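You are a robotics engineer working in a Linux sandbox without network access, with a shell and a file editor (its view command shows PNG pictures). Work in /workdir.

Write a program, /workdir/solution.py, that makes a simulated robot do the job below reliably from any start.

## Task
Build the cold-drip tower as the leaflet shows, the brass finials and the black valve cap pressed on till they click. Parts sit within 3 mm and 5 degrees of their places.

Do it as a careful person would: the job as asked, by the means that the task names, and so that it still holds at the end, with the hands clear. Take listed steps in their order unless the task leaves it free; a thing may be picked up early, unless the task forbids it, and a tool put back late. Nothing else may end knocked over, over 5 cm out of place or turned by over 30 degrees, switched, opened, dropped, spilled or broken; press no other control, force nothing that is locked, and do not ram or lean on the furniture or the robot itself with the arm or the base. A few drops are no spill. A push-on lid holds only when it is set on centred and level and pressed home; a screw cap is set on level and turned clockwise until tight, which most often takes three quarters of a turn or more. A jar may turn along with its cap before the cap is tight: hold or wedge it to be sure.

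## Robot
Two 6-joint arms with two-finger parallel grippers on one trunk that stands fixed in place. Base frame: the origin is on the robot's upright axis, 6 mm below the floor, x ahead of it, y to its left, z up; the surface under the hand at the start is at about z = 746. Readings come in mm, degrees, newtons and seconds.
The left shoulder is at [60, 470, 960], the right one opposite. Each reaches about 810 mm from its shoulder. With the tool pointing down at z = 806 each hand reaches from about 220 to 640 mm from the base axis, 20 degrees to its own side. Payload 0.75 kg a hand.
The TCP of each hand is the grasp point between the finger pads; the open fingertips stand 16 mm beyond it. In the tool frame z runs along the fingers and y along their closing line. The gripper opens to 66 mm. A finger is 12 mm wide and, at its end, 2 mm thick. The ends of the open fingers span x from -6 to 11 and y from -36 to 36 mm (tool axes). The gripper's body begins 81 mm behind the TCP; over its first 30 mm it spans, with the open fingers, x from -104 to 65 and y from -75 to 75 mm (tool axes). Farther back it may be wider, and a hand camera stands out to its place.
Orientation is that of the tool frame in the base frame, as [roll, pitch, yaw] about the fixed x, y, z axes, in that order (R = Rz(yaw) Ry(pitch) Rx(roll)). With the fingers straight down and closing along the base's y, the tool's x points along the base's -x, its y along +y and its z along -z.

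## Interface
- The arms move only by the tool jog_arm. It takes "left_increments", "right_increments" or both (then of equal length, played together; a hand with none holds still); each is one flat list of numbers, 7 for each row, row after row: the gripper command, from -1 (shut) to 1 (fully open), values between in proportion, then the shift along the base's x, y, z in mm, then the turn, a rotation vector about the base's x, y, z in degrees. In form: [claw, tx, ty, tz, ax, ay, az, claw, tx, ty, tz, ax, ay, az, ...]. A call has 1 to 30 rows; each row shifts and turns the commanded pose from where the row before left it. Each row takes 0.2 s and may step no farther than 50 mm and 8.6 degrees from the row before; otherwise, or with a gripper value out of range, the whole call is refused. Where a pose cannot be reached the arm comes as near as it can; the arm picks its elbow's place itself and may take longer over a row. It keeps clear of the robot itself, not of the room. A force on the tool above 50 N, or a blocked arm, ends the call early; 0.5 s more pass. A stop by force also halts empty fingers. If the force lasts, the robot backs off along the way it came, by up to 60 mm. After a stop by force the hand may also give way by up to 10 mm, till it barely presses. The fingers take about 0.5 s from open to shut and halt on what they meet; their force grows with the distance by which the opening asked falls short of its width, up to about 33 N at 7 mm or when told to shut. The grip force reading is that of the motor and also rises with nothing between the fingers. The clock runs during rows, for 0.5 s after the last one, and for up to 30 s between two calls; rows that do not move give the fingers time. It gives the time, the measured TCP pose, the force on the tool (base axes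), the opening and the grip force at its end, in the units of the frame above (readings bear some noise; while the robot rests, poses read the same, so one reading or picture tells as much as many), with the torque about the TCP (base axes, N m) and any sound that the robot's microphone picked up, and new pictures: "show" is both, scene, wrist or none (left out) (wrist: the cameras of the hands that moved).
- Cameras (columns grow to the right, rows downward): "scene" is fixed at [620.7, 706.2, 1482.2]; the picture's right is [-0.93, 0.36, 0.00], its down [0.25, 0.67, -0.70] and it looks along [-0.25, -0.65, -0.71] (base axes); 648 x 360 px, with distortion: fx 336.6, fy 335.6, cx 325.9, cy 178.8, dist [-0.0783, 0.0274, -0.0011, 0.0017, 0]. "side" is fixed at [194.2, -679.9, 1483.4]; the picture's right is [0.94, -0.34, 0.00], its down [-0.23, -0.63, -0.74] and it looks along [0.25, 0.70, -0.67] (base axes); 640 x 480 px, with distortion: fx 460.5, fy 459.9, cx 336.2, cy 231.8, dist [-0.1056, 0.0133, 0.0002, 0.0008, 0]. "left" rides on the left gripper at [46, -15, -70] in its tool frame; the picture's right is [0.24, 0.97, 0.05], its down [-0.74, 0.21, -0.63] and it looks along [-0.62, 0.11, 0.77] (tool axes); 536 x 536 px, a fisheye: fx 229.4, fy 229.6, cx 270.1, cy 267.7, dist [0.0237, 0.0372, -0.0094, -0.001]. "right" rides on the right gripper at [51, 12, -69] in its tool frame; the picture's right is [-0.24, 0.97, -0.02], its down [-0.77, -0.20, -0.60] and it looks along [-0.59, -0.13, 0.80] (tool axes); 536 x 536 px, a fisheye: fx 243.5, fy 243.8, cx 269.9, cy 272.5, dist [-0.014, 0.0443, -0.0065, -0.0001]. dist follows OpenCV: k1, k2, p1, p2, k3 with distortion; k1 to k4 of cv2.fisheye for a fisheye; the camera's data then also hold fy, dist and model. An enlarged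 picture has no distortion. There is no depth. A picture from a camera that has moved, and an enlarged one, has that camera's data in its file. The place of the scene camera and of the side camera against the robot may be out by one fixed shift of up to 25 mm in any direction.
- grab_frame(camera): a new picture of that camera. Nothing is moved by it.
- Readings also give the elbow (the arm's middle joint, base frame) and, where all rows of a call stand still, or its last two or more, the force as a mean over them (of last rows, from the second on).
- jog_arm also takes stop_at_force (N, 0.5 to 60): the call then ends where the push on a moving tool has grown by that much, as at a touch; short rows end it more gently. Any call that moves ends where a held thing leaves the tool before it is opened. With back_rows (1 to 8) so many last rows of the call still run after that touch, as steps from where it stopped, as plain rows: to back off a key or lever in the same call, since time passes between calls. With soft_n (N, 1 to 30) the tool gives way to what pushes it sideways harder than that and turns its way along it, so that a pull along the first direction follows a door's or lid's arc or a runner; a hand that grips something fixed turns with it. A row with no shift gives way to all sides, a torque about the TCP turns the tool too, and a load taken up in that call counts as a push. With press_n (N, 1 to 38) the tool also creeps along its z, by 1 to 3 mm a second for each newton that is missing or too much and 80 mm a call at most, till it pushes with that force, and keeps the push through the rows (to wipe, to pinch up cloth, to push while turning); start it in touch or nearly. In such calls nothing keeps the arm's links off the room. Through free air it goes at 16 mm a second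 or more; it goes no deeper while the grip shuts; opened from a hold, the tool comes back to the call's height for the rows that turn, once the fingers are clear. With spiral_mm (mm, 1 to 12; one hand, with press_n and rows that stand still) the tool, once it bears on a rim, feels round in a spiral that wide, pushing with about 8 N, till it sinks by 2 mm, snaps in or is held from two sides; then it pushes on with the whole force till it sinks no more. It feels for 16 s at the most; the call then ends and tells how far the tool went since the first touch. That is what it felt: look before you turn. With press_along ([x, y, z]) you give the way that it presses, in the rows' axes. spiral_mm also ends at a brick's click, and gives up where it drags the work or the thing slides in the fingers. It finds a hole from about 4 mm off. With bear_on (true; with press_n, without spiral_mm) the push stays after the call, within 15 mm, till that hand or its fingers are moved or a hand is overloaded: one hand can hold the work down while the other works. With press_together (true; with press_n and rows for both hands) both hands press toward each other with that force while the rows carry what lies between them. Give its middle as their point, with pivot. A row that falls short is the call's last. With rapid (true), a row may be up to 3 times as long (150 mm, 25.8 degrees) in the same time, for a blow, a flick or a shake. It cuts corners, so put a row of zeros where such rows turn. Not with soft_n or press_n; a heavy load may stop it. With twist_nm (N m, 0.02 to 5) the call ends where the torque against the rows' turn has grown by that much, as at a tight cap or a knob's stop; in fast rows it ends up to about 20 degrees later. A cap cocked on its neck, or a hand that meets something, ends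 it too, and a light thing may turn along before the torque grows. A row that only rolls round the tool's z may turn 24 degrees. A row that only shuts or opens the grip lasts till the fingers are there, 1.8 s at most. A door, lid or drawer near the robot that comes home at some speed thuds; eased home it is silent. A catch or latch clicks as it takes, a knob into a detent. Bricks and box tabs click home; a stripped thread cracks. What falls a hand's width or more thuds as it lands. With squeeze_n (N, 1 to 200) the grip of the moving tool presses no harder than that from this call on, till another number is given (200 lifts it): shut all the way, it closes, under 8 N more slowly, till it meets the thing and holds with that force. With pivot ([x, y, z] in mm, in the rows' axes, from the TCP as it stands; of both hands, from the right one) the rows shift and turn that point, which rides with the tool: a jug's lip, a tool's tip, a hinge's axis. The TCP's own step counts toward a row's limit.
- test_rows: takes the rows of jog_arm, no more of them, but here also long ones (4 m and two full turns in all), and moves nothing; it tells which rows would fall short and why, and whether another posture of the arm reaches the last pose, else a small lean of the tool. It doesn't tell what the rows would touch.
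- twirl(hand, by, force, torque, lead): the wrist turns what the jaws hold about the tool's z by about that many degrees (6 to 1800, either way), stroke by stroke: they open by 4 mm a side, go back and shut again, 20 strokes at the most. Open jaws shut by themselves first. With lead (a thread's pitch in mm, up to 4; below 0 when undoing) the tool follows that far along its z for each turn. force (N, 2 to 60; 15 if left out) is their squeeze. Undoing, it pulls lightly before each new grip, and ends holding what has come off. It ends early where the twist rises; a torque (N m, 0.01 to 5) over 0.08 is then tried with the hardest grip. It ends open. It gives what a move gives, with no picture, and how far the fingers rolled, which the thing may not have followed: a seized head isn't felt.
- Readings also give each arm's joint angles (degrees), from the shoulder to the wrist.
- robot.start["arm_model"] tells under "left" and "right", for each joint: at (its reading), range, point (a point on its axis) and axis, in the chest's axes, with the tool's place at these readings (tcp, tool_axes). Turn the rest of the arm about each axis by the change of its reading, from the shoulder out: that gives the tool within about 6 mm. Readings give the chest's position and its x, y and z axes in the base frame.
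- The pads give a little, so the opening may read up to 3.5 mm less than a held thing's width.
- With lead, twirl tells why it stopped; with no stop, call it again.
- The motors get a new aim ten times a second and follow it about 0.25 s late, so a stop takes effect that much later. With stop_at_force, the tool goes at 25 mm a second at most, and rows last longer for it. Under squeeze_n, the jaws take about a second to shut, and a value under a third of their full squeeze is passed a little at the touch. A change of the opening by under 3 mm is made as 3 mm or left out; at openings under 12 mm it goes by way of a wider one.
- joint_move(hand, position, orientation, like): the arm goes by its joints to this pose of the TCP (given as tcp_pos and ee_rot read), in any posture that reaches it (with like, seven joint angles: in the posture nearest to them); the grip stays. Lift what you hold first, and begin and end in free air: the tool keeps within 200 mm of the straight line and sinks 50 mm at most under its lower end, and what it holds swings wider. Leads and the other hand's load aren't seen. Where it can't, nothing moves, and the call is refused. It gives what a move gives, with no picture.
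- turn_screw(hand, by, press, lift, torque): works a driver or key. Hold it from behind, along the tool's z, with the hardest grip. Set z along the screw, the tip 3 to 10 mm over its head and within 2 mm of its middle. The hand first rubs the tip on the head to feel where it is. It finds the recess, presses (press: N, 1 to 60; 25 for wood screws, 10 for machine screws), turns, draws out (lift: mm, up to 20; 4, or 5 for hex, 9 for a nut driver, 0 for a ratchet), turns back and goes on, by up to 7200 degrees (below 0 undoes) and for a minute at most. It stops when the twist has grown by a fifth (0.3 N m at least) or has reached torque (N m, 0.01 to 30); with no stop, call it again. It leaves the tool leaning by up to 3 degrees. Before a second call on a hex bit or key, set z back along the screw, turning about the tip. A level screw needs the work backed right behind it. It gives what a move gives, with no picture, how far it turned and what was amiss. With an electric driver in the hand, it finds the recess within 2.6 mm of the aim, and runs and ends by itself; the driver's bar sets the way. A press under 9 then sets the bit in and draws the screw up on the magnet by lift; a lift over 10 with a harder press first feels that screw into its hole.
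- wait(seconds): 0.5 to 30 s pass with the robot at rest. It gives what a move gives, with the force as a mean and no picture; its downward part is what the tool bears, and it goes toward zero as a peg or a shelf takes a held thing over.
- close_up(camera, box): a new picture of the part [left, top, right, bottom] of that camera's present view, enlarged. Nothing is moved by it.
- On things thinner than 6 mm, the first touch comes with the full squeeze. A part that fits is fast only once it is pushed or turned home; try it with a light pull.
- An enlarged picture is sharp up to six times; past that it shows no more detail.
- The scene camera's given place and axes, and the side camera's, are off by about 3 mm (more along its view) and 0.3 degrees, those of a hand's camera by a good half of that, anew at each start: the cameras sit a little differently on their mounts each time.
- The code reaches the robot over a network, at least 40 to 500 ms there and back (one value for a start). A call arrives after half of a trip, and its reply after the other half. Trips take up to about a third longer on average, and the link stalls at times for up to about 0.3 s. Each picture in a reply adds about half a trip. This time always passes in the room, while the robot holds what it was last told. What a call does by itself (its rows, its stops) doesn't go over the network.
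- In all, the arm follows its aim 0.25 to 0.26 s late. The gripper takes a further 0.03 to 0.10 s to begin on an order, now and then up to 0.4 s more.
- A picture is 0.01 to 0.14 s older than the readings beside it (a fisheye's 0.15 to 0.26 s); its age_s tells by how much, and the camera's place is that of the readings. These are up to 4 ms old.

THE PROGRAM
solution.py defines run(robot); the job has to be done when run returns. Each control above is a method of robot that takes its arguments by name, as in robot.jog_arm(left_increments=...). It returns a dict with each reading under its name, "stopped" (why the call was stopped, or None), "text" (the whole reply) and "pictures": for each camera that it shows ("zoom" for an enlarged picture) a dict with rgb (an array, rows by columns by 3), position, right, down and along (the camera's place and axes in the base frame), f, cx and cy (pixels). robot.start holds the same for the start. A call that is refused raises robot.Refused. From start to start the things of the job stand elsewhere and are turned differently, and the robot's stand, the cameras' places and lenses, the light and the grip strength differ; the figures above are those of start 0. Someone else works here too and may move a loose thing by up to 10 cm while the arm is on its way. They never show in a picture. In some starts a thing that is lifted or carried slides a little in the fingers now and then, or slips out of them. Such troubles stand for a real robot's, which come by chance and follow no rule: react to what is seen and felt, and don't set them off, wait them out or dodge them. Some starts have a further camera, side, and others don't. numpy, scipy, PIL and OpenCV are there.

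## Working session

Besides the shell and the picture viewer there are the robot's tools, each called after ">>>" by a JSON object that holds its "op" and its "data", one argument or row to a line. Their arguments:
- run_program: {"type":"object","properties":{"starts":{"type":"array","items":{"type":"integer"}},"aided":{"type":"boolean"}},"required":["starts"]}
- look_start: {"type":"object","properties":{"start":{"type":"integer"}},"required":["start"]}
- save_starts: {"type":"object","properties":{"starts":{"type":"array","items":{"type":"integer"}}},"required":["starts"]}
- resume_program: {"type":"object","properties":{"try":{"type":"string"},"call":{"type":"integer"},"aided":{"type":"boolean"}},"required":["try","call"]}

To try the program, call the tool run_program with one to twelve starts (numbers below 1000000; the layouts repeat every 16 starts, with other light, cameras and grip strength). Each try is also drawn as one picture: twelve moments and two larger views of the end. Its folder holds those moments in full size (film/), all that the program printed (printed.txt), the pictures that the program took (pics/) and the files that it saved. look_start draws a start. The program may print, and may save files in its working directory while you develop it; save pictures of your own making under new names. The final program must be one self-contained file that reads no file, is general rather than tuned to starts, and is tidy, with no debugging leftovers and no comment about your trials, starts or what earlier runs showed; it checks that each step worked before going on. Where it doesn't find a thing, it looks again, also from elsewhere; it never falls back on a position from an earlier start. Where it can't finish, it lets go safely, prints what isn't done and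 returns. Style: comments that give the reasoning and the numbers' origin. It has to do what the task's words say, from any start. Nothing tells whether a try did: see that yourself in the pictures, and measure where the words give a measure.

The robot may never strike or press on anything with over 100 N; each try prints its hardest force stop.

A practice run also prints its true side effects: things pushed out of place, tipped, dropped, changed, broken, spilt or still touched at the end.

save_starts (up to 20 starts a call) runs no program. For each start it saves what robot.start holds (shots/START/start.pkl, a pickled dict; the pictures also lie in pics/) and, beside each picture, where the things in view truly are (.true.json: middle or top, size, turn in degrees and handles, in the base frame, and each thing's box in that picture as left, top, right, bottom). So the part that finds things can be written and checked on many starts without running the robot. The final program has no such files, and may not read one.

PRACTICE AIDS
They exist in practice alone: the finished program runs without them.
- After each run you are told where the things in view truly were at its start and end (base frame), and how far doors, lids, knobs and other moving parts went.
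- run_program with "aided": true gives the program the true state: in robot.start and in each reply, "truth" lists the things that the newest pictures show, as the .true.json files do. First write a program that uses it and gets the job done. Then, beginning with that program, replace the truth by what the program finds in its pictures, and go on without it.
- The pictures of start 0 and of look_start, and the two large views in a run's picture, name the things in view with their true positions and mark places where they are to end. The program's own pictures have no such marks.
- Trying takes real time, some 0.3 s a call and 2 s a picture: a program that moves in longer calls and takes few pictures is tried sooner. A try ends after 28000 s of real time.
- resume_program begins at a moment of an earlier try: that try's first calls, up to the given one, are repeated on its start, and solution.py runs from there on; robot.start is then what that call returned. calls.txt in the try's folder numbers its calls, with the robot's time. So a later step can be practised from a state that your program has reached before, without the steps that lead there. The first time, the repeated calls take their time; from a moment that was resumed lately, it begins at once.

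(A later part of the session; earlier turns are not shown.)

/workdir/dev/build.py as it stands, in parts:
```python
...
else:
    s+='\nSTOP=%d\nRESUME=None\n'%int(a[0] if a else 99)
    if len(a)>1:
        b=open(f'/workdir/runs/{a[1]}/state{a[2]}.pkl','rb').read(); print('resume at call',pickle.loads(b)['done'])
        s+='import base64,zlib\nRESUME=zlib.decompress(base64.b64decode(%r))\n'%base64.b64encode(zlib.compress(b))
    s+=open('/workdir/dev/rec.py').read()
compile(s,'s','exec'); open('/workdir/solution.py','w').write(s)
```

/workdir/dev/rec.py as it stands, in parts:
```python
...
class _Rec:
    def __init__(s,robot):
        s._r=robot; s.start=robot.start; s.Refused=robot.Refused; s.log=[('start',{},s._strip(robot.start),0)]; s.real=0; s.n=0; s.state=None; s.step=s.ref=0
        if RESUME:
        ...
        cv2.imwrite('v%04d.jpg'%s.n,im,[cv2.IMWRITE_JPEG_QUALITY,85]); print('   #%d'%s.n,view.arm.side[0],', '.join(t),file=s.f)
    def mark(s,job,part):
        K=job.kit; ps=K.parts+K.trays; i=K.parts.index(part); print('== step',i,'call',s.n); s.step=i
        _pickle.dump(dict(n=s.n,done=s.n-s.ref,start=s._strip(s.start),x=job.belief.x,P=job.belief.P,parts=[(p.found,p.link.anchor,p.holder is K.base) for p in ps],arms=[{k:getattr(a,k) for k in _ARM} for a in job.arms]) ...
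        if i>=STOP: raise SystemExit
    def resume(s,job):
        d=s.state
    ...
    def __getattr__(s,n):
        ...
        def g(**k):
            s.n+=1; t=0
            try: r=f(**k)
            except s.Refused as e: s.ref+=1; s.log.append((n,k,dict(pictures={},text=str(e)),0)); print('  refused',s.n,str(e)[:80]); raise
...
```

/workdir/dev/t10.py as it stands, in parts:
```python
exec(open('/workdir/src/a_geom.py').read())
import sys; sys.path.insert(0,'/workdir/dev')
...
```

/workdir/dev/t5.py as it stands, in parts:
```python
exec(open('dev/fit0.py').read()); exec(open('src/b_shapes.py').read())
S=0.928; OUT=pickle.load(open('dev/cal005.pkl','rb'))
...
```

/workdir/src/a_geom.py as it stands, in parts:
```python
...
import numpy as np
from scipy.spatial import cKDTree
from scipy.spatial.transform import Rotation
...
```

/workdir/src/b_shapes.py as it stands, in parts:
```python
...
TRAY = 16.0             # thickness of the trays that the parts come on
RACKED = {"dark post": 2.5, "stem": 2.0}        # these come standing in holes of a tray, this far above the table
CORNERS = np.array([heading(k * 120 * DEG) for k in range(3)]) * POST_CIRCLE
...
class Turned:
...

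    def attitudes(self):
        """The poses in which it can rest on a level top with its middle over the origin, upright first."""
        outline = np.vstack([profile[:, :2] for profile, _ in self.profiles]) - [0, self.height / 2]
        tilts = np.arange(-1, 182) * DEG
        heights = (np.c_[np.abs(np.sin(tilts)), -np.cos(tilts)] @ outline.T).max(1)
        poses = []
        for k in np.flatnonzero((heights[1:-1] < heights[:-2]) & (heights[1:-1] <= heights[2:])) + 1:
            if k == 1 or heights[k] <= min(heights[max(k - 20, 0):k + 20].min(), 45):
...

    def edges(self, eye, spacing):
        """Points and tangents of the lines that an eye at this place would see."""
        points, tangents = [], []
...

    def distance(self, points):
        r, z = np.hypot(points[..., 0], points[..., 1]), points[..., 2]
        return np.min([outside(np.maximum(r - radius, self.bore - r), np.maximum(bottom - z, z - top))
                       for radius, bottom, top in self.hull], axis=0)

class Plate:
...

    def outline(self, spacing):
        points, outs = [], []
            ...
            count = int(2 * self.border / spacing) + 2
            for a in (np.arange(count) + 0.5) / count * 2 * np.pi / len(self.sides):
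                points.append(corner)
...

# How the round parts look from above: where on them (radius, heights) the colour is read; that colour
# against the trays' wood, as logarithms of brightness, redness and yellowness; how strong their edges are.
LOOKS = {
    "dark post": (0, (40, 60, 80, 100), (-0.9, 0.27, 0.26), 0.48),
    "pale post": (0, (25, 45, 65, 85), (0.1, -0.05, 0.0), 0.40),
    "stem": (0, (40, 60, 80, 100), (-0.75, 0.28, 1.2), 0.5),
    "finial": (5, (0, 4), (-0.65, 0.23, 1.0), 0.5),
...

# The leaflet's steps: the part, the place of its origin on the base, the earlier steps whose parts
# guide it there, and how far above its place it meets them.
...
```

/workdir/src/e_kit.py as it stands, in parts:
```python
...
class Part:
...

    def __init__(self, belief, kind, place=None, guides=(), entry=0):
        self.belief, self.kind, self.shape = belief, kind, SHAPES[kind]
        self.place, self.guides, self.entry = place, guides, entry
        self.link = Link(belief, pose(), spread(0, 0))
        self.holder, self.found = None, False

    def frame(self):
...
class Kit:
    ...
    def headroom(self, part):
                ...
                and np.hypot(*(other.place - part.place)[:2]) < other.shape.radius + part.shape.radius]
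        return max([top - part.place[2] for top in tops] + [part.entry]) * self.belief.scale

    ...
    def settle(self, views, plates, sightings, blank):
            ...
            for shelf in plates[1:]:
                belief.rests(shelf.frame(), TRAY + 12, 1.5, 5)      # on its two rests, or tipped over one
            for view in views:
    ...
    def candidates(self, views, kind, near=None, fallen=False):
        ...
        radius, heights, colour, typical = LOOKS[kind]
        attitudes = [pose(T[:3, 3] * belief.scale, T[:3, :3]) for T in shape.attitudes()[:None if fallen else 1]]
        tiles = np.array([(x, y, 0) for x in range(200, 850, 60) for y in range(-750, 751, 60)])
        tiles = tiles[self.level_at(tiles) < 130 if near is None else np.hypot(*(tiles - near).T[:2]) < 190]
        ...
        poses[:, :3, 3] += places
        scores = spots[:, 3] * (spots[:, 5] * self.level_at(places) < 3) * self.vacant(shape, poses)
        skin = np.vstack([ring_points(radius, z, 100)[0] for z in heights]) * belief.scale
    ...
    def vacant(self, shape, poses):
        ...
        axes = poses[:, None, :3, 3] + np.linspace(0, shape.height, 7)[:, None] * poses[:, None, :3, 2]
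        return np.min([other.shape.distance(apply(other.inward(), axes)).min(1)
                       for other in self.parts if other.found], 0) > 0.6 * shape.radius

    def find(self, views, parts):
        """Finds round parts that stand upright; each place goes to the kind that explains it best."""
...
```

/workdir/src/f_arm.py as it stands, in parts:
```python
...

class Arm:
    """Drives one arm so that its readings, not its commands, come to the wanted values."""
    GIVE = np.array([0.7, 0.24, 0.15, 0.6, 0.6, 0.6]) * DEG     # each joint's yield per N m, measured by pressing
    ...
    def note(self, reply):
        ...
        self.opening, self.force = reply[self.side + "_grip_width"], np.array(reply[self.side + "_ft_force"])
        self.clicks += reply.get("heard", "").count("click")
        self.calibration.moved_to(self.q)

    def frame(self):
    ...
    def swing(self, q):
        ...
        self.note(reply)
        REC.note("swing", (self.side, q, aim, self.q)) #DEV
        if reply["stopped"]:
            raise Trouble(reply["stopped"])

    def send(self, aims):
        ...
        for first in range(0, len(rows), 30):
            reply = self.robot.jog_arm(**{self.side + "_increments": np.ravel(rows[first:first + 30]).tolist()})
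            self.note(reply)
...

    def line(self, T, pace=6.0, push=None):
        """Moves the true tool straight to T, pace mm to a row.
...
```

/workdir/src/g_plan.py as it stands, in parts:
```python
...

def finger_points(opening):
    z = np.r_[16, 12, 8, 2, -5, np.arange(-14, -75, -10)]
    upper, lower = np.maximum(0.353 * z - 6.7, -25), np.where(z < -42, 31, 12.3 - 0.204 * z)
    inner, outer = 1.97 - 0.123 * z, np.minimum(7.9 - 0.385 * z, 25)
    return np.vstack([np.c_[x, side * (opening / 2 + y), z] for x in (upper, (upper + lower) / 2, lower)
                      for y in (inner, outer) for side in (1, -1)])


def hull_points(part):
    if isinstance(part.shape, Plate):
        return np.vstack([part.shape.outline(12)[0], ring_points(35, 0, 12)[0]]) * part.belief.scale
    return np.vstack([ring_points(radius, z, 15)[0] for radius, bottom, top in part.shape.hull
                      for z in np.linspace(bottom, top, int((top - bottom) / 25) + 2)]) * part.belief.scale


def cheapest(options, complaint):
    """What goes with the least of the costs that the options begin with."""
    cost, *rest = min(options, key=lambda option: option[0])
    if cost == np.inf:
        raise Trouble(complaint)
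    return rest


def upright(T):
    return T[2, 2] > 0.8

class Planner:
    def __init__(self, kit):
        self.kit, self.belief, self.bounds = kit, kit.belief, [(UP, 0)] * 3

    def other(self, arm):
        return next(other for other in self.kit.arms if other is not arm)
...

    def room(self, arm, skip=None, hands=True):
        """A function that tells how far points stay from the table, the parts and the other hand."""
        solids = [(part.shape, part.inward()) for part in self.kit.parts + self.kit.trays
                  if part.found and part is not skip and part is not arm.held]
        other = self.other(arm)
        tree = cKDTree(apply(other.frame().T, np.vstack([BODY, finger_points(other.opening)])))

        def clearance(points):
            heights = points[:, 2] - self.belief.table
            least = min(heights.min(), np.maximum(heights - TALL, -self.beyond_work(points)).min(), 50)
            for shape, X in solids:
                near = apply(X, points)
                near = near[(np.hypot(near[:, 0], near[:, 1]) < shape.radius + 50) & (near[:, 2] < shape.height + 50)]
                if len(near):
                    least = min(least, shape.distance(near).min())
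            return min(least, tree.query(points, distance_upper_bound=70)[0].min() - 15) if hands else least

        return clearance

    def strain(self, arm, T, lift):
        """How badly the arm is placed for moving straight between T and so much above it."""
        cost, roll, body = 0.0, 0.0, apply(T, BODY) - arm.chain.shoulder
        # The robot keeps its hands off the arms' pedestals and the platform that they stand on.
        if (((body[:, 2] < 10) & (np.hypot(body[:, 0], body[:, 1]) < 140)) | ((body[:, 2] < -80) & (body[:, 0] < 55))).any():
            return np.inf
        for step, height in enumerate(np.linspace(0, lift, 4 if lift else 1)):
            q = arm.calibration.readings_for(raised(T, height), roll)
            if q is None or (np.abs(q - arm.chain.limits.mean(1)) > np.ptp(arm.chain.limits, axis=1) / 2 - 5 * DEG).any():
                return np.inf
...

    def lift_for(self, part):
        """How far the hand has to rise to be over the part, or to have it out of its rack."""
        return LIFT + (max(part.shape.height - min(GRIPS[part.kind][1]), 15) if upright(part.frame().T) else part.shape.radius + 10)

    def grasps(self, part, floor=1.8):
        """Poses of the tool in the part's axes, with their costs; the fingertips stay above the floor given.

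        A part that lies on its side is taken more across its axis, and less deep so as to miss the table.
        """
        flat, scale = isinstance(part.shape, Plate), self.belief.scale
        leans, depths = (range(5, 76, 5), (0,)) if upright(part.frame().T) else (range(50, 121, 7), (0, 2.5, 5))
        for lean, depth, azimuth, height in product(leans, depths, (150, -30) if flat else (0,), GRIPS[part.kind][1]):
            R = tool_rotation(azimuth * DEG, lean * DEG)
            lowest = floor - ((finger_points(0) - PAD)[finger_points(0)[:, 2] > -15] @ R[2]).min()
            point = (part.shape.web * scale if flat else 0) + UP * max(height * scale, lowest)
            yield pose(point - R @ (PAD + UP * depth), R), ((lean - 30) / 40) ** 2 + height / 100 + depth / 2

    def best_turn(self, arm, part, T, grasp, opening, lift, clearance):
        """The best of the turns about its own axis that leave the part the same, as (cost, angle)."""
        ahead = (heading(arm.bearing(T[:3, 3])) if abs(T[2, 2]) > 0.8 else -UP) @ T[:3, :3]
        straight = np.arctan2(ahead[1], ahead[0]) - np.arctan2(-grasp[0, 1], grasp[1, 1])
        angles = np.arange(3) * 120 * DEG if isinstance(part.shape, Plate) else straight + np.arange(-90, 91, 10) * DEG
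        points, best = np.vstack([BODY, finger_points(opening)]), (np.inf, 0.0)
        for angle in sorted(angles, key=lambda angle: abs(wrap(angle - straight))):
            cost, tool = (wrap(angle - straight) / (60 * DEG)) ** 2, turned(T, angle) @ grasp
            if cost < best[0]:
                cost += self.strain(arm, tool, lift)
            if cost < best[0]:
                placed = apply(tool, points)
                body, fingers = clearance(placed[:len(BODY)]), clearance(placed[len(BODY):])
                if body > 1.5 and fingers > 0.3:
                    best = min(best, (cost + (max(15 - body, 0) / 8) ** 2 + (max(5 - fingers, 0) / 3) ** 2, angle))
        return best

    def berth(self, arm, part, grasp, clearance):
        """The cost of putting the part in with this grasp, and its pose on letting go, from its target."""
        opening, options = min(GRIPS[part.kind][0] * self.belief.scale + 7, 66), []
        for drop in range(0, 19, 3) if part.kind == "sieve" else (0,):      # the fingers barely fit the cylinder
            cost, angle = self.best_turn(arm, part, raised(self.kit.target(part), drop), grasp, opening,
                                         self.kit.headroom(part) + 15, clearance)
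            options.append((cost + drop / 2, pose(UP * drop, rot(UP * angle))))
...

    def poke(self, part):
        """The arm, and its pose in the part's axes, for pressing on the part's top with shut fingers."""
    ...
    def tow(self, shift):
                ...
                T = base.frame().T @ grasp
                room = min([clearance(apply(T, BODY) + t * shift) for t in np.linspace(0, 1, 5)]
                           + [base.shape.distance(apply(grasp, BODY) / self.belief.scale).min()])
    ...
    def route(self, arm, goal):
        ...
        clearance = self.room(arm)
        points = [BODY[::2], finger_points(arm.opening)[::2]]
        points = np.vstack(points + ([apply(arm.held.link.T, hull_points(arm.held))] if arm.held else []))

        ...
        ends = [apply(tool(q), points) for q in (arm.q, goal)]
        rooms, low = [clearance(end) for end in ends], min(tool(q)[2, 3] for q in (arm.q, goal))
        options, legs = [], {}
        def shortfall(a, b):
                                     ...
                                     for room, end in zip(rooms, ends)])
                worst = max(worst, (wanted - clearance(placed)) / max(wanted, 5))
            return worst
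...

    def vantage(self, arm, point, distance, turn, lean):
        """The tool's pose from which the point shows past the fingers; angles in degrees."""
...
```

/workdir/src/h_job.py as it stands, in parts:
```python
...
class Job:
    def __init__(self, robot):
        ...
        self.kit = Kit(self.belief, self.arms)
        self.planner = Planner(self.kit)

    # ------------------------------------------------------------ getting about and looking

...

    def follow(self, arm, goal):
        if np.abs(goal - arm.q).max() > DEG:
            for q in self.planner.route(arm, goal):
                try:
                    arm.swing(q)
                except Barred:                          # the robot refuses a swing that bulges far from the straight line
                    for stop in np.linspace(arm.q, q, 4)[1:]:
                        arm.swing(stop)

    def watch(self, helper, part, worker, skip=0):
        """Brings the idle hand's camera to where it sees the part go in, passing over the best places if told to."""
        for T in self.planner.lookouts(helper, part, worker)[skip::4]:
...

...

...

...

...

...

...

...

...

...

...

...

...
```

```bash
cd /workdir && cp -r src src_020 && cat > /tmp/e.py <<'E'
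exec(open('/workdir/dev/ed.py').read())
sub('src/b_shapes.py',
'RACKED = {"dark post": 2.5, "stem": 2.0}        # these come standing in holes of a tray, this far above the table',
'RACKED = {"dark post": 2.5, "stem": 2.0, "shelf": 28.0}     # these come in holes or on bars, so far above the table',
'''    def attitudes(self):
        """The poses in which it can rest on a level top with its middle over the origin, upright first."""
''','''    def attitudes(self):
        """The ways in which it can rest on a level top, its middle over the origin, tipped toward x; upright first."""
''',
('        poses = []\n        for k in np.flatnonzero','    def edges(self, eye, spacing):\n        """Points'),
'''        return [pose(UP * heights[k], rot([0, tilts[k], 0])) @ pose(-UP * self.height / 2)
                for k in np.flatnonzero((heights[1:-1] < heights[:-2]) & (heights[1:-1] <= heights[2:])) + 1
                if k == 1 or heights[k] <= min(heights[max(k - 20, 0):k + 20].min(), 45)]

''',
'''    def distance(self, points):
        r, z = np.hypot(points[..., 0], points[..., 1]), points[..., 2]
        return np.min([outside(np.maximum(r - radius, self.bore - r), np.maximum(bottom - z, z - top))
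''','''    def distance(self, points, hollow=True):
        r, z, bore = np.hypot(points[..., 0], points[..., 1]), points[..., 2], self.bore if hollow else -np.inf
        return np.min([outside(np.maximum(r - radius, bore - r), np.maximum(bottom - z, z - top))
''',
'''    def distance(self, points):
        flat = self.beyond_outline(points)
        if self.through:''','''    def distance(self, points, hollow=True):
        flat = self.beyond_outline(points)
        if self.through and hollow:''',
'''    def outline(self, spacing):''','''    def attitudes(self):
        return [pose()]

    def outline(self, spacing):''',
'for a in (np.arange(count) + 0.5) / count * 2 * np.pi / len(self.sides):','for a in (np.arange(count, 0, -1) - 0.5) / count * 2 * np.pi / len(self.sides):',
'''LOOKS = {
''','''LOOKS = {
    "base": (48, (24,), (-0.45, 0.1, 0.0), 0.5),
    "shelf": (40, (10,), (-0.45, 0.1, 0.0), 0.5),
''',
'# How the round parts look','# How the parts look',
("# The leaflet's steps",None),
'''# The stem leans about in its seat, by some such angle (degrees); all else stands square.
WOBBLE = {"stem": 1.7}

# The leaflet's steps: the part, the place of its origin on the base, and the stages of its way down.
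# A stage names the earlier steps whose parts guide it, and how far above its place it meets them.
STEPS = [
    ("base", UP * 0),
    ("carafe", UP * 20.5, ([0], 3.5)),
    *[("dark post", corner + UP * 6.6, ([0], 17)) for corner in CORNERS],
    ("shelf", UP * 119.4, ([2, 3, 4], 25.4)),
    ("cylinder", UP * 113.8, ([5], 16)),
    ("sieve", UP * 117.9, ([6], 66)),
    ("dish", UP * 178, ([6], 6)),
    *[("pale post", corner + UP * 129.3, ([2 + k], 15.3)) for k, corner in enumerate(CORNERS)],
    ("shelf", UP * 225.4, ([9, 10, 11], 22.4)),
    *[("finial", corner + UP * 235.4, ([9 + k], 12.4)) for k, corner in enumerate(CORNERS)],
    ("tank", UP * 224.1, ([12], 11.3)),
    ("stem", UP * 224, ([16], 28)),
    ("lid", UP * 303, ([17], 37.5), ([16], 6)),
    ("cap", UP * 329.3, ([17], 11.2)),
]


''')
sub('src/e_kit.py',
'def __init__(self, belief, kind, place=None, guides=(), entry=0):','def __init__(self, belief, kind, place=None, *stages):',
'        self.place, self.guides, self.entry = place, guides, entry\n','''        self.place, self.stages = place, stages
        self.guides, self.entry = stages[0] if stages else ((), 0)      # of the stage that it is at
''',
'''        return max([top - part.place[2] for top in tops] + [part.entry]) * self.belief.scale''',
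'''        return max([top - part.place[2] for top in tops] + [part.stages[0][1]]) * self.belief.scale''',
'belief.rests(shelf.frame(), TRAY + 12, 1.5, 5)      # on its two rests, or tipped over one','belief.rests(shelf.frame(), RACKED["shelf"], 1.5, 5)    # on its two bars, or tipped over one',
'''        attitudes = [pose(T[:3, 3] * belief.scale, T[:3, :3]) for T in shape.attitudes()[:None if fallen else 1]]
''','''        attitudes = []
        for T in shape.attitudes()[:None if fallen else 1]:
            span = 120 if isinstance(shape, Plate) else 1 if abs(T[2, 2]) > 0.99 else 360
            attitudes += [pose(rotation=rot(UP * yaw)) @ pose(T[:3, 3] * belief.scale, T[:3, :3])
                          for yaw in np.arange(0, span * DEG, 5 / (shape.height / 2 + shape.radius))]
''',
'* self.vacant(shape, poses)','* (kind == "base" or self.vacant(shape, poses))',
'other.shape.distance(apply(other.inward(), axes)).min(1)','other.shape.distance(apply(other.inward(), axes), hollow=False).min(1)',
('    def find(self, views, parts):',None),
'''    def find(self, views):
        """Finds the round parts, which start upright; places are shared out so that they are best explained."""
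        for small in (False, True):                     # details of the large parts would pass for small ones
            parts = [part for part in self.parts if not part.found and (part.shape.height + part.shape.radius < 40) == small]
            offers = [(*offer, kind) for kind in {part.kind for part in parts} for offer in self.candidates(views, kind)]
            places = []
            for merit, T, kind in sorted(offers, key=lambda offer: -offer[0]):
                near = [claims for U, radius, claims in places if np.linalg.norm((T - U)[:2, 3]) < 1.2 * radius + 8]
                if near:
                    near[0].setdefault(kind, (merit, T))
                else:
                    places.append((T, SHAPES[kind].radius, {kind: (merit, T)}))
            gains = np.array([[max(claims.get(part.kind, [0])[0] - 0.55, 0) for _, _, claims in places] for part in parts])
            for row, column in zip(*linear_sum_assignment(gains, maximize=True)):
                if gains[row, column]:
                    self.put(parts[row], places[column][2][parts[row].kind][1], parts[row].doubt(1.5, 1))


''')
sub('src/a_geom.py','from scipy.spatial import','from scipy.optimize import linear_sum_assignment\nfrom scipy.spatial import')
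sub('src/f_arm.py',
'''class Arm:
''','''class Astray(Trouble):
    """The tower is not where it was."""


class Arm:
''',
'''        self.clicks += reply.get("heard", "").count("click")
        self.calibration.moved_to(self.q)
''','''        self.clicks += any(sound in reply.get("heard", "") for sound in ("click", "snap"))
        self.calibration.moved_to(self.q)
        if reply.get("stopped"):                        # the robot then holds the pose that it reads
            self.aim, self.command, self.push = self.q, self.read, np.zeros(3)
            raise Trouble(reply["stopped"])
''',
'''        REC.note("swing", (self.side, q, aim, self.q)) #DEV
        if reply["stopped"]:
            raise Trouble(reply["stopped"])
''','''
    def glide(self, q):
        """Goes the way of a swing at some 10 cm a second, so that what slips out is not flung."""
        self.ways = np.where(q > self.q, 1, -1)
        self.bias, self.push = 0.7 * self.bias, np.zeros(3)
        count = max(np.linalg.norm((self.chain.forward(q) - self.read)[:3, 3]) / 18, np.abs(q - self.q).max() / (4 * DEG))
        self.send(np.linspace(self.aim, q - self.lag(q), int(count) + 3)[1:])
''',
('''            reply = self.robot.jog_arm(''','''    def line('''),
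'''            self.note(self.robot.jog_arm(**{self.side + "_increments": np.ravel(rows[first:first + 30]).tolist()}))

''')
sub('src/g_plan.py',
('def finger_points(opening):','def cheapest'),
'''def finger_points(opening):
    z = np.r_[16, 12, 8, 2, -5, np.arange(-13, -75, -8)]
    upper, lower = np.maximum(0.353 * z - 6.7, -25), np.where(z < -42, 31, 12.3 - 0.204 * z)
    inner, outer = 1.97 - 0.123 * z, np.minimum(7.9 - 0.385 * z, 25)
    return np.vstack([np.c_[x, side * (opening / 2 + y), z] for x in np.linspace(upper, lower, 5)
                      for y in (inner, outer) for side in (1, -1)])


def hand_points(opening):
    return np.vstack([BODY, finger_points(opening)])


def hull_points(part):
    shape = part.shape
    if isinstance(shape, Plate):
        face = np.vstack([shape.outline(12)[0], ring_points(35, 0, 25)[0]])
        return np.vstack([face, face + UP * shape.height]) * part.belief.scale
    return np.vstack([ring_points(radius, z, 15)[0] for radius, bottom, top in shape.hull
                      for z in np.linspace(bottom, top, int((top - bottom) / 25) + 2)]) * part.belief.scale


''',
('def upright(T):','class Planner'),'',
('    def room(self, arm','            if q is None or (np.abs'),
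'''    def room(self, arm, skip=None, hands=True):
        """A function that tells how far each point stays from the table, the robot, the parts and the other hand."""
        solids = [(part.shape, part.inward()) for part in self.kit.parts + self.kit.trays
                  if part.found and part is not skip and part is not arm.held]
        other = self.other(arm)
        tree = cKDTree(apply(other.frame().T, hand_points(other.opening)))

        def clearance(points):
            heights, (x, y, z) = points[:, 2] - self.belief.table, (points - arm.chain.shoulder).T
            least = np.min([np.minimum(heights, 50), np.maximum(heights - TALL, -self.beyond_work(points)),
                            outside(x - 45, z + 100), outside(np.hypot(x, y) - 130, z)], 0)     # platform, pedestal
            for shape, X in solids:
                local = apply(X, points)
                near = (np.hypot(local[:, 0], local[:, 1]) < shape.radius + 50) & (local[:, 2] < shape.height + 50)
                if near.any():
                    least[near] = np.minimum(least[near], shape.distance(local[near]))
            return np.minimum(least, tree.query(points, distance_upper_bound=70)[0] - 15) if hands else least

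        return clearance

    def strain(self, arm, T, lift):
        """How badly the arm is placed for moving straight between T and so much above it."""
        cost, roll = 0.0, 0.0
        for step, height in enumerate(np.linspace(0, lift, 4 if lift else 1)):
            q = arm.calibration.readings_for(raised(T, height), roll)
''',
('    def lift_for(self, part):','    def poke(self, part):'),
'''    def lift_for(self, part):
        """How far the hand has to rise to be over the part, or to have it out of its rack."""
        level = abs(part.frame().T[2, 2]) < 0.8
        return LIFT + (part.shape.radius + 10 if level else max(part.shape.height - min(GRIPS[part.kind][1]), 15))

    def grasps(self, part, floor=1.8):
        """Poses of the tool in the part's axes, with their costs; the fingertips stay above the floor given.

        A part that has fallen over is taken across its axis or from its foot, with the hand either way
        round, and less deep so as to miss the table.
        """
        flat, scale, erect = isinstance(part.shape, Plate), self.belief.scale, part.frame().T[2, 2]
        leans, depths = range(5, 76, 5), (0,)
        if erect < 0.8:
            leans, depths = [side * lean for lean in range(45, 136, 9) for side in (1, -1)], (0, 2.5, 5)
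        for lean, depth, azimuth, height in product(leans, depths, (150, -30) if flat else (0,), GRIPS[part.kind][1]):
            R = tool_rotation(azimuth * DEG, lean * DEG)
            lowest = floor - ((finger_points(0) - PAD)[finger_points(0)[:, 2] > -15] @ R[2]).min() if erect > 0.8 else 0
            point = (part.shape.web * scale if flat else 0) + UP * max(height * scale, lowest)
            grasp = pose(point - R @ (PAD + UP * depth), R)
            if part.shape.distance(apply(grasp, BODY) / scale).min() > 5:
                yield grasp, ((abs(lean) - 30) / 40) ** 2 + height / 100 + depth / 2

    def best_turn(self, arm, part, T, grasp, opening, lift, clearance):
        """The best of the turns about its own axis that leave the part the same, as (cost, angle)."""
        ahead = (heading(arm.bearing(T[:3, 3])) if abs(T[2, 2]) > 0.8 else -UP) @ T[:3, :3]
        straight = np.arctan2(ahead[1], ahead[0]) - np.arctan2(grasp[1, 2], grasp[0, 2])
        turns = np.arange(-90, 91, 10) if abs(T[2, 2]) > 0.8 else np.arange(-40, 41, 8)
        angles = np.arange(3) * 120 * DEG if isinstance(part.shape, Plate) else straight + turns * DEG
        points, best = hand_points(opening), (np.inf, 0.0)
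        regions = np.digitize(points[:, 2], (-65, -15))
        for angle in sorted(angles, key=lambda angle: abs(wrap(angle - straight))):
            cost, tool = (wrap(angle - straight) / (60 * DEG)) ** 2, turned(T, angle) @ grasp
            placed = apply(tool, points)
            if cost >= best[0] or placed[:, 2].min() < self.belief.table:
                continue
            cost += self.strain(arm, tool, lift)
            cost += sum(6 * np.exp(-np.square(between(tool, U) / spread(60, 15)).sum()) for U in self.mishaps)
            if cost < best[0]:
                gaps = clearance(placed)
                gaps = np.array([gaps[regions == region].min() for region in range(3)])     # body, shanks, tips
                if (gaps > (1.5, 1, 0.3)).all():
                    best = min(best, (cost + np.square(np.maximum((15, 8, 5) - gaps, 0) / (8, 3, 3)).sum(), angle))
        return best

    def seats(self, part):
        """Poses in the tower in which the part may be let go, with their costs."""
        drops = range(0, 22, 3) if part.kind == "sieve" else (0,)       # the fingers barely fit into the cylinder
        return [(drop / 2, raised(self.kit.target(part), drop)) for drop in drops]

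    def rests(self, arm, part):
        """The same on the flat inner strip of the arm's tray, for taking a fresh hold."""
        scale, shape, options = self.belief.scale, part.shape, []
        spots = np.array([(x, -arm.outward * y, TRAY) for x in range(-100, 101, 20) for y in (40, 70, 100)]) * scale
        spots = apply(self.kit.trays[self.kit.arms.index(arm)].frame().T, spots)
        others = np.vstack([apply(other.frame().T, hull_points(other)) for other in self.kit.parts
                            if other.found and other is not part])
        for T, turn in product(shape.attitudes(), range(0, 120, 20) if isinstance(shape, Plate) else (0, 180)):
            if T[2, 2] > -0.8 and (T[2, 2] < 0.8 or shape.height < 100):      # a post would not stand by itself
                poses = [pose(spot, rot(UP * (arm.bearing(spot) + turn * DEG))) @ pose(T[:3, 3] * scale, T[:3, :3])
                         for spot in spots]
                gaps = [cKDTree(others[:, :2]).query(apply(U, hull_points(part))[:, :2])[0].min() for U in poses]
                reaches = np.linalg.norm((spots - arm.chain.shoulder)[:, :2], axis=1)
                best = (np.minimum(gaps, 50) - np.abs(reaches - 430) / 8).argmax()
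                if gaps[best] > 8:
                    options.append((8 - 8 * T[2, 2] + T[0, 2], poses[best]))
        return options

    def berth(self, arm, part, grasp, goals, clearance):
        """The least cost of bringing the part to one of the goals with this grasp, and its pose there."""
        opening, options = min(GRIPS[part.kind][0] * self.belief.scale + 7, 66), [(np.inf, None)]
        for extra, T in goals:
            cost, angle = self.best_turn(arm, part, T, grasp, opening, self.kit.headroom(part) + 15, clearance)
            options.append((cost + extra, turned(T, angle)))
        return min(options, key=lambda option: option[0])

    def choose(self, part, goals):
        """The cost, the arm and the grasp that best suit both where the part is and one of goals(arm)."""
        best, T = (np.inf, None, None), part.frame().T
        grasps = sorted(self.grasps(part), key=lambda entry: entry[1])
        for arm in self.kit.arms:
            clearance, ends = self.room(arm, skip=part, hands=False), goals(arm)
            for grasp, cost in grasps:
                if cost < best[0]:
                    taking, angle = self.best_turn(arm, part, T, grasp, self.opening_for(part), self.lift_for(part), clearance)
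                    if cost + taking < best[0]:
                        cost += taking + self.berth(arm, part, grasp, ends, clearance)[0]
                        if cost < best[0]:
                            best = cost, arm, turned(pose(), angle) @ grasp
        return best

''',
'self.kit, self.belief, self.bounds = kit, kit.belief, [(UP, 0)] * 3\n','''self.kit, self.belief, self.bounds = kit, kit.belief, [(UP, 0)] * 3
        self.mishaps = []                               # poses of the tool at which something went wrong
''',
'room = min([clearance(apply(T, BODY) + t * shift) for','room = min([clearance(apply(T, BODY) + t * shift).min() for',
'''        points = [BODY[::2], finger_points(arm.opening)[::2]]
        points = np.vstack(points + (''','''        points = np.vstack([hand_points(arm.opening)[::2]] + (''',
'rooms, low = [clearance(end) for end in ends]','rooms, low = [clearance(end).min() for end in ends]',
'(wanted - clearance(placed)) /','(wanted - clearance(placed).min()) /',
('    def vantage(self, arm',None),
'''    def vantages(self, arm, points, distance, turn, lean, worker=None):
        """Poses, best first, from which the points show past the fingers, about so far off, turned and leaning.

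        Beside a working hand's pose, the view is to be across that hand's. Else the place is not well known
        yet, and the hand stays higher than any part stands.
        """
        clearance, middle, hand, options = self.room(arm, hands=False), points.mean(0), hand_points(66), []
        solids = [(part.shape, part.inward()) for part in self.kit.parts if part.found and part.holder not in self.kit.arms]
        busy = worker is not None and cKDTree(np.vstack([apply(raised(worker, height), hand) for height in (0, 50, 100)]))
        for stretch, swerve, dip in product((1, 1.2, 1.45, 1.75), range(-45, 46, 15), (-14, -5, 5, 14, 28)):
            R = tool_rotation(arm.bearing(middle) + (turn + swerve) * DEG, (lean + dip) * DEG)
            T = pose(middle - R @ (arm.mount[:3, 3] + stretch * distance * unit([-0.2, 0, 1])), R)
            cost, placed, eye = 2 * stretch + (dip / 20) ** 2 + self.strain(arm, T, 0) / 6, apply(T, hand), apply(T, arm.mount[:3, 3])
            cost += 2 * (R[:, 1] @ worker[:3, 1]) ** 2 if busy else (swerve / 30) ** 2
            if cost < np.inf and clearance(placed).min() > 42 and (
                    busy.query(placed[::3])[0].min() > 75 if busy else placed[:, 2].min() > self.belief.table + 170):
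                hidden = [shape.hides(apply(X, points + 12 * unit(eye - middle)), apply(X, eye), 2) for shape, X in solids]
                options.append((cost + 6 * np.any(hidden, 0).mean(), T))
        return [T for _, T in sorted(options, key=lambda option: option[0])]


''')
E
python3 /tmp/e.py; sed -n 1,70p src/a_geom.py
```

```text
from itertools import combinations, product

import cv2
import numpy as np
from scipy.optimize import linear_sum_assignment
from scipy.spatial import cKDTree
from scipy.spatial.transform import Rotation

DEG = np.pi / 180
UP = np.array([0.0, 0.0, 1.0])


# ---------------------------------------------------------------- poses (4 x 4 matrices, mm)

def rot(vector):
    return cv2.Rodrigues(np.asarray(vector, float))[0]


def rotvec(matrix):
    return Rotation.from_matrix(matrix).as_rotvec()


def pose(position=(0, 0, 0), rotation=None):
    T = np.eye(4)
    T[:3, 3] = position
    if rotation is not None:
        T[:3, :3] = rotation
    return T


def raised(T, height):
    return pose(UP * height) @ T


def turned(T, angle):
    return T @ pose(rotation=rot(UP * angle))


def inv(T):
    return pose(-T[:3, :3].T @ T[:3, 3], T[:3, :3].T)


def apply(T, points):
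    return np.asarray(points, float) @ T[:3, :3].T + T[:3, 3]


def nudge(T, twist):
    """T shifted by twist[:3] and turned by twist[3:], both in its own axes."""
    return T @ pose(twist[:3], rot(twist[3:]))


def between(A, B):
    """The twist that nudges A onto B."""
    D = inv(A) @ B
    return np.r_[D[:3, 3], rotvec(D[:3, :3])]


def unit(v):
    v = np.asarray(v, float)
    return v / np.maximum(np.linalg.norm(v, axis=-1, keepdims=True), 1e-9)


def heading(angle):
    return np.array([np.cos(angle), np.sin(angle), 0.0])


def wrap(angle, period=2 * np.pi):
    return (angle + period / 2) % period - period / 2
```

```bash
cd /workdir && cat > /tmp/e.py <<'E'
exec(open('/workdir/dev/ed.py').read())
sub('src/g_plan.py','range(45, 136, 9)','range(49, 131, 9)')
sub('src/h_job.py',
('    def follow(self, arm, goal):','    def park('),
'''    def follow(self, arm, goal):
        for q in self.planner.route(arm, goal) if np.abs(goal - arm.q).max() > DEG else ():
            if arm.held and min(q[4] * np.sign(arm.q[4]), abs(arm.q[4])) > 8 * DEG:     # rows can't pass a straight wrist
                arm.glide(q)
                continue
            if not arm.held:
                with suppress(Barred):                  # the robot refuses a swing that bulges far from the straight line
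                    arm.swing(q)
                    continue
            for stop in np.linspace(arm.q, q, 5)[1:]:
                arm.swing(stop)

    def peer(self, arm, points, distance, turn, lean, worker=None, skip=0):
        """Brings a camera to where it sees the points, passing over the best places if told to; tells if it could."""
        for T in self.planner.vantages(arm, points, distance, turn, lean, worker)[skip:40:5]:
            with suppress(Barred):
                self.travel(arm, T)
                return True
        return False

    def watch(self, arm, part, worker, skip=0):
        """Brings the other hand to where it sees this one put the part in."""
        mouth = apply(self.kit.target(part), ring_points(min(part.shape.radius, POST_CIRCLE), part.entry + 5, 20)[0])
        self.peer(self.planner.other(arm), mouth, 200, 0, 50, worker, skip)

    def hover(self, arm, T, height):
        """Goes to so much above T, in the posture from which the tool can come straight down to it."""
        here, roll = arm.frame().T, 0.0
        if np.linalg.norm((T - here)[:2, 3]) < 15 and np.linalg.norm(between(here, T)[3:]) < 8 * DEG:
            return arm.line(raised(here, T[2, 3] + height - here[2, 3]))
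        for level in np.linspace(0, height, 5):
            q = arm.calibration.readings_for(raised(T, level), roll)
            roll = roll if q is None else q[3]
        self.travel(arm, raised(T, height), roll)

''',
'''        points = np.vstack([points, points * [1, 1, 0] + UP * part.shape.height * self.belief.scale])
        points[:, 2] = np.minimum(points[:, 2], top)
        points = apply(part.frame().T, points)
''','',
'''    def around(self, part, margin, top=np.inf):
        """Points that enclose the part, up to some height on it."""
        points = hull_points(part)
''','''    def around(self, part, margin):
        """Points that enclose the part."""
        points = apply(part.frame().T, hull_points(part))
''',
('    def circle(self','    def survey('),
'''    def circle(self, arm, point):
        """Pictures of a place on the table from above and from two sides."""
        ring = ring_points(60, self.belief.table + 30, 30, point * [1, 1, 0])[0]
        return [arm.view() for turn, lean in ((50, 28), (0, 5), (-50, 28)) if self.peer(arm, ring, 295, turn, lean)]

    def free_arms(self, point):
        """The empty hands that can look down on a point, the nearer one first."""
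        reaches = {arm: np.linalg.norm((point - arm.chain.shoulder)[:2]) for arm in self.arms if not arm.held}
        return [arm for rank, arm in enumerate(sorted(reaches, key=reaches.get)) if not rank or reaches[arm] < 780]

''',
'self.circle(arm, tray.frame().T[:3, 3] + 30 * UP)','self.circle(arm, tray.middle())',
'kit.find(posed(views), [part for part in kit.parts if part.kind in LOOKS])','kit.find(posed(views))',
('    def search(self, part):','    def drag('),
'''    def search(self, part):
        """Looks for a part that has moved or fallen: where it was last, around there, then all over the work."""
        kit, last = self.kit, part.middle()
        places = sorted((thing.middle() for thing in kit.trays + [kit.base]), key=lambda p: np.linalg.norm(p - last))
        offers = [(1, part.frame().T)] if part.found and part.holder not in self.arms else []
        places = [last] * part.found + places
        part.pass_to(None, spread(0, 0))
        if self.confirm(part, offers):
            return
        for place in places:
            views = []
            for arm in self.free_arms(place)[::-1]:
                if not self.planner.other(arm).held:
                    self.park(self.planner.other(arm))
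                views += self.circle(arm, place)
            offers = kit.candidates(posed(views), part.kind, place, True)
            REC.search(self, part, place, views) #DEV
            if self.confirm(part, [offer for offer in offers[:6] if offer[0] > max(0.5, offers[0][0] - 0.35)]):
                return
        raise Trouble("it is nowhere to be seen")

    def confirm(self, part, offers):
        """Settles in enlarged pictures which of the poses on offer the part has, if any."""
        best = (0.0,)
        for merit, T in offers:
            self.kit.put(part, T, part.doubt(3, 4))
            arm, part.found = self.free_arms(part.middle())[0], False
            self.peer(arm, self.around(part, 0)[::7], 270, 0, 15)
            match = self.kit.match(arm.view(self.around(part, 12)), part)
            REC.look(self, match.view, [(part, match, T)], [part]) #DEV
            print("   offer %.2f" % merit, T[:3, 3], T[:3, 2]) #DEV
            if match.quality > 1.3 * FAINT.get(part.kind, 0.35) and match.quality + merit / 5 > best[0] and match.share > 0.3:
                best = match.quality + merit / 5, T, match
        part.found = len(best) > 1
        if part.found:
            self.kit.put(part, best[1], part.doubt(3, 4))
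            self.kit.accept(part, best[2])
            print("  found", part.frame().T[:3, 3], part.frame().T[:3, 2]) #DEV
        return part.found

''',
'push=pull * unit(left))','push=pull * unit(left) - 3 * UP)',
'''            self.travel(arm, self.planner.vantage(arm, base.middle(), 270, 0, 30))
''','''            self.peer(arm, self.around(base, 0)[::7] + 25 * UP, 270, 0, 30)
''',
('''        view = arm.view() #DEV
        print("   others"''','        if opening < 63'),'',
'''        arm.line(raised(part.frame().T @ grasp, 15), 4)
        arm.line(raised(part.frame().T @ grasp, 7), 3)
''','''        self.descend(arm, part.frame().T @ grasp, (15, 7))

    def descend(self, arm, T, heights):
        """Comes down toward T in stages, each of which corrects the last."""
        for height in heights:
            arm.line(raised(T, height), 3.5)
            if (arm.frame().T - T)[2, 3] > height + 9:
                raise Trouble("something is in the hand's way")
''',
'''        arm.line(raised(arm.frame().T, LIFT + 15), 4)
        self.look(arm, [part], self.around(part, 8))
''','''        arm.line(raised(arm.frame().T, LIFT + 15), 4)
        self.look(arm, [part], self.around(part, 8))

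    def lay_down(self, arm, part):
        """Puts the part in the hand down on a tray."""
        planner = self.planner
        _, rest = planner.berth(arm, part, inv(part.link.T), planner.rests(arm, part), planner.room(arm, hands=False))
        if rest is None:
            rest = part.taken_from
        self.hover(arm, rest @ inv(part.link.T), 40)
        part.link.loosen(part.doubt(2.5, 2.5))
        self.look(arm, [part], self.around(part, 10))
        self.descend(arm, rest @ inv(part.link.T), (20, 8))
        arm.line(rest @ inv(part.link.T), 2, push=-2 * UP)
        print("  laid", part.frame().T[:3, 3], part.frame().T[:3, 2], (part.frame().T - rest)[:3, 3]) #DEV
        part.pass_to(None, part.doubt(2, 2))
        self.let_go(arm, part)

    def take(self, part):
        """Picks the part up so that it can be put in; if no grasp suits that, it is first laid down better."""
        planner = self.planner
        for _ in range(4):
            planner.mark_out()
            cost, arm, grasp = planner.choose(part, lambda arm: planner.seats(part))
            relay = planner.choose(part, lambda arm: planner.rests(arm, part)) if cost > 25 else (np.inf,)
            print(part.kind, arm and arm.side, arm and "lean %.0f" % (np.arccos(-grasp[2, 2]) / DEG), "cost %.1f %.1f" % (cost, relay[0])) #DEV
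            if cost < relay[0] + 15:
                return self.pick(arm, part, grasp)
            if relay[0] == np.inf:
                break
            _, arm, grasp = relay
            self.pick(arm, part, grasp)
            self.lay_down(arm, part)
        raise Trouble("no hand can take it and put it in")
''',
'''        part.pass_to(arm, spread(0, 0))
        arm.held = part
''','''        part.pass_to(arm, spread(0, 0))
        arm.held, part.taken_from = part, part.frame().T
''',
('    def marks(self, part):','    def press(self'),
'''    def marks(self, part):
        """The parts of the tower by which this one's place is told: the topmost flat one, and its guides."""
        decks = [other for other in self.kit.parts[:self.kit.parts.index(part)] if other.kind in ("base", "shelf", "lid")]
        return decks[-1:] + [guide for guide in self.kit.guides(part) if guide is not decks[-1]]

    def sight(self, part, doubt):
        """Both cameras look at the part and its place, allowing that it or the tower has shifted by so much."""
        part.link.loosen(part.doubt(doubt, doubt))
        self.kit.base.link.loosen(spread((0.5, 0.5, 0), (0, 0, 0.25)) * doubt)
        for guide in self.kit.guides(part):
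            guide.link.loosen(guide.doubt(0, WOBBLE.get(guide.kind, 0) * doubt / 3))
        seen = set()
        for arm in sorted(self.arms, key=lambda arm: arm.held is None):
            mouth = apply(self.kit.target(part), ring_points(part.shape.radius + 20, part.entry - 20, 20)[0])
            seen.update(self.look(arm, self.marks(part) + [part], np.vstack([self.around(part, 4 * doubt), mouth])))
        if part not in seen:
            raise Trouble("it does not show at its place")
        if seen == {part} and part.holder in self.arms:
            raise Astray("the tower does not show")

    def place(self, arm, part):
        kit, planner = self.kit, self.planner
        part.guides, part.entry = part.stages[0]
        _, seat = planner.berth(arm, part, inv(part.link.T), planner.seats(part), planner.room(arm, hands=False))
        if seat is None:
            self.lay_down(arm, part)
            raise Trouble("it has turned in the fingers")
        berth, tool = inv(kit.target(part)) @ seat, seat @ inv(part.link.T)
        self.watch(arm, part, tool)
        self.hover(arm, tool, kit.headroom(part) + 30 - berth[2, 3])
        floors = [entry * self.belief.scale + 12 for _, entry in part.stages[1:]] + [berth[2, 3]]
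        for (part.guides, part.entry), floor in zip(part.stages, floors):
            self.thread(arm, part, pose(rotation=berth[:3, :3]), floor)
        part.holder = kit.base
        for settled in [part] + [kit.parts[index] for index in part.stages[0][0] if kit.parts[index].kind in WOBBLE]:
            settled.link.become(Frame(pose(settled.place)), spread(0, 0))
        self.let_go(arm, part)

    def thread(self, arm, part, turn, floor):
        """Brings the part onto its guides and down along them, to so much above its place."""
        entry = part.entry * self.belief.scale

        def tool(height):
            return raised(self.kit.target(part), height) @ turn @ inv(part.link.T)

        def miss():
            return (part.frame().T - self.kit.target(part))[:3, 3]

        def sinks(height):
            for push in (0, 2.5):
                arm.line(tool(height), 2, push=-push * UP)
                print("  down %.0f" % height, miss() - UP * height, arm.force) #DEV
                if miss()[2] < height + 2.5 + (entry - height) / 15:
                    return True
            return False

        for attempt in range(8):
            if attempt in (2, 4, 6):
                self.watch(arm, part, tool(0), 2 * attempt)
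            self.sight(part, 2.5)
            print("  miss", miss() - UP * entry, "tilt", part.frame().T[:2, 2] / DEG) #DEV
            arm.line(tool(entry + 10), 4)
            self.sight(part, 1)
            for _ in range(4):
                arm.line(tool(entry + 6), 2)
                arm.line(tool(entry + 2.5), 2)
                print("  near", miss() - UP * entry) #DEV
                if np.hypot(*miss()[:2]) < 1.0:
                    break
                arm.line(tool(entry + 10), 4)
            if all(sinks(height) for height in np.linspace(max(entry - 5.5, 0), floor, int((entry - floor) / 12) + 2)):
                break
            print("stuck", part.kind, miss() - UP * entry) #DEV
        else:
            raise Trouble("it does not go in")
        if floor < 1:
            arm.line(tool(0), 2, push=-2 * UP)
        print("  in", miss(), arm.force) #DEV

    def inspect(self, part, proud=0.0):
        """Sees whether the part sits at its place, or no more than so much proud of it."""
        wobble = WOBBLE.get(part.kind, 0)
        part.link.loosen(part.doubt((0, 0, 3), wobble))
        self.kit.base.link.loosen(spread((1.5, 1.5, 0), (0, 0, 1)))
        self.sight(part, 1)
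        off = between(pose(part.place), part.link.T)
        print("  left at", off / spread(1, 1)) #DEV
        if np.hypot(*off[:2]) > 3.5 or off[2] > 2.5 + proud or np.hypot(*off[3:5]) > 4.5 * DEG:
            raise Trouble("it sits off its place")
        self.belief.assume(part.link.frame().J, -off, spread((0.4, 0.4, 0.7 + proud), 0.15 + wobble))   # the seats' play

''',
'self.watch(self.planner.other(arm), part, part.frame().T @ touch)','self.watch(arm, part, part.frame().T @ touch)',
'''        for height in (15, 7, 2):
            arm.line(raised(part.frame().T @ touch, height), 3)
''','''        self.descend(arm, part.frame().T @ touch, (15, 7, 2))
''',
('    def fit(self, part):',None),
'''    def clicked(self):
        return any(arm.clicks for arm in self.arms)

    def fit(self, part):
        if part.holder is None:
            self.take(part)
        self.place(part.holder, part)
        if part.kind not in PRESSED:
            return self.inspect(part)
        for _ in range(4):
            if self.clicked():
                return part.link.become(Frame(pose(part.place)), spread(0, 0))
            self.inspect(part, part.entry / 2)
            self.press(part)
        self.undone.append("%s: it is on, but no click was heard" % part.kind)

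    def recover(self, part, trouble):
        """After a mishap: frees the hands, unless one still has the part, and finds what is lost."""
        for arm in self.arms:
            if arm.held and self.holds(arm, part):
                part.link.loosen(part.doubt(6, 8))
                self.look(arm, [part], self.around(part, 20))
                with suppress(Trouble):
                    arm.line(raised(arm.frame().T, part.stages[0][1] + 10))
            elif arm.claw < 1 or self.planner.room(arm)(apply(arm.frame().T, finger_points(66))).min() < 15:
                if arm.held: print("lost at", part.frame().T[:3, 3] - UP * self.belief.table) #DEV
                if not arm.held:
                    self.planner.mishaps.append(arm.frame().T)
                self.let_go(arm, part)
        if isinstance(trouble, Astray):
            self.search(self.kit.base)
        if not any(arm.held for arm in self.arms):
            self.search(part)

    def step(self, part):
        """Does one step of the leaflet, trying again after mishaps."""
        trouble = None
        for arm in self.arms:
            arm.clicks = 0
        for attempt in range(6):
            try:
                if trouble or not part.found:
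                    self.recover(part, trouble)
                return self.draw_base(part, attempt < 3) if part is self.kit.base else self.fit(part)
            except Trouble as raised_now:
                trouble = raised_now
                print("TROUBLE", part.kind, trouble, REC.n) #DEV
                if not part.found or "no hand" in str(trouble): raise #DEV
        raise trouble

    def build(self):
        if self.kit.base.found: self.survey = self.draw_base = lambda *a: 0 #DEV
        self.survey()
        for part in self.kit.parts:
            if part.holder is self.kit.base: continue #DEV
            REC.mark(self, part) #DEV
            self.step(part)
        for arm in self.arms:
            self.park(arm)


def run(robot):
    job = Job(robot)
    job = REC.resume(job) #DEV
    job.build()
    print("DONE", job.undone) #DEV
''',
'''    def draw_base(self, base):
        """Slides the base within easy reach of both arms."""
        for _ in range(3):''','''    def draw_base(self, base, towing):
        """Slides the base within easy reach of both arms, unless that has been given up, and looks at it."""
        for _ in range(3 * towing):''',
'        self.planner = Planner(self.kit)\n','        self.planner = Planner(self.kit)\n        self.undone = []\n')
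sub('src/a_geom.py','from itertools','from contextlib import suppress\nfrom itertools')
sub('src/e_kit.py','        self.holder, self.found = None, False\n','        self.holder, self.found, self.taken_from = None, False, None\n')
sub('dev/rec.py',
"""    def mark(s,job,part):
        K=job.kit; ps=K.parts+K.trays; i=K.parts.index(part); print('== step',i,'call',s.n); s.step=i
        _pickle.dump(dict(n=s.n,""","""    def search(s,job,part,place,views): s.dump(job,'S%d'%s.n,part=job.kit.parts.index(part),place=place,count=len(views))
    def mark(s,job,part):
        i=job.kit.parts.index(part); print('== step',i,'call',s.n); s.step=i; s.dump(job,i); s.job=job
        if i==0: s.rng=np.random.default_rng(int(abs(sum(s.start['left_tcp_pos']))*10)+SEED); s.first=s.rng.choice([1,1,5,5,9,12])
        s.drop=s.rng.uniform(60,330) if DROP and i and i>=s.first and s.rng.random()<DROP*(.5 if 'post' in part.kind or part.kind=='finial' else 1) else None
        if i>=STOP: raise SystemExit
    def dump(s,job,i,**k):
        K=job.kit; ps=K.parts+K.trays
        _pickle.dump(dict(**k,n=s.n,""",
"open('state%d.pkl'%i,'wb'))\n        if i>=STOP: raise SystemExit\n","open('state%s.pkl'%i,'wb'))\n",
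"""            s.n+=1; t=0
""","""            a=[a for a in s.job.arms if a.held and a.side+'_increments' in k] if s.drop else []
            if a:
                key=a[0].side+'_increments'; R=np.reshape(k[key],(-1,7)); d=np.cumsum(np.linalg.norm(R[:,1:4],axis=1))
                if d[-1]>s.drop and np.linalg.norm(R[:,1:4],axis=1).max()>7:
                    j=min(np.argmax(d>s.drop),24); R=np.vstack([R[:j+3],np.zeros((3,7))]); R[j:,0]=min(1,(a[0].opening+8)/33-1); s.drop=None
                    g(**{key:R.ravel().tolist()}); r=g(**{key:[-1,0,0,0,0,0,0]*4}); a[0].note(r); print('DROPPED'); raise Trouble('dropped')
                s.drop=max(s.drop-d[-1],1)
            s.n+=1; t=0
""","s.step=s.ref=0","s.step=s.ref=0; s.drop=None")
sub('dev/build.py',"s+='\\nSTOP=%d\\nRESUME=None\\n'%int(a[0] if a else 99)","import os; s+='\\nSTOP=%d\\nRESUME=None\\nDROP=%s\\nSEED=%s\\n'%(int(a[0] if a else 99),os.environ.get('DROP',0),os.environ.get('SEED',0))")
E
python3 /tmp/e.py && python3 /tmp/b.py; cat dev/off.py | head -20
```

```text
import os; os.environ["OMP_NUM_THREADS"]=os.environ["OPENBLAS_NUM_THREADS"]="1"
# offline helpers
import sys,time; sys.path.insert(0,'/workdir/dev')
from load import *
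import glob as _g
for _f in sorted(_g.glob('/workdir/src/*.py')): exec(compile(open(_f).read(),_f,'exec'))
cv2.setNumThreads(1)
SC=[.928,.949,1.07,1.012,1.035,1.016,1.051,.963,.981,.98,1.072,1.013,1.0,.926,1.021,.937]
NAMES={'drip tower base':'base','dark post':'dark post','pale post':'pale post','tower shelf':'shelf','drip carafe':'carafe','grounds cylinder':'cylinder','drip sieve':'sieve','shower dish':'dish','water tank':'tank','valve stem':'stem','tank lid':'lid'}
def true_pose(t,s):
    k=NAMES[t['name']]; p=np.r_[t['centre'][:2],t['centre'][2]-SHAPES[k].height*s/2]; a=(t['yaw']+90)*DEG
    if k in('base','shelf'): return k,pose(p-heading(a)*16.5*s,rot([0,0,a]))
    return k,pose(p)
def truths(L,s):
    out={}
    for n,k,r in L:
        if n!='note':
            for t in r.get('truth',[]):
                if t['name'] in NAMES: out[(t['name'],tuple(np.round(np.array(t['centre'][:2])/1)))]=true_pose(t,s)
    return list(out.values())Traceback (most recent call last):
  File "/tmp/b.py", line 6, in <module>
    arm,g,w=P.choose(part); print(run,arm.side,'lean %.0f cost %.1f'%(np.arccos(-g[2,2])/DEG,P.cost),'drop',(w@inv(g)-K.target(part))[2,3].round(1),'%.1fs'%(time.time()-t))
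            ~~~~~~~~^^^^^^
TypeError: Planner.choose() missing 1 required positional argument: 'goals'
```

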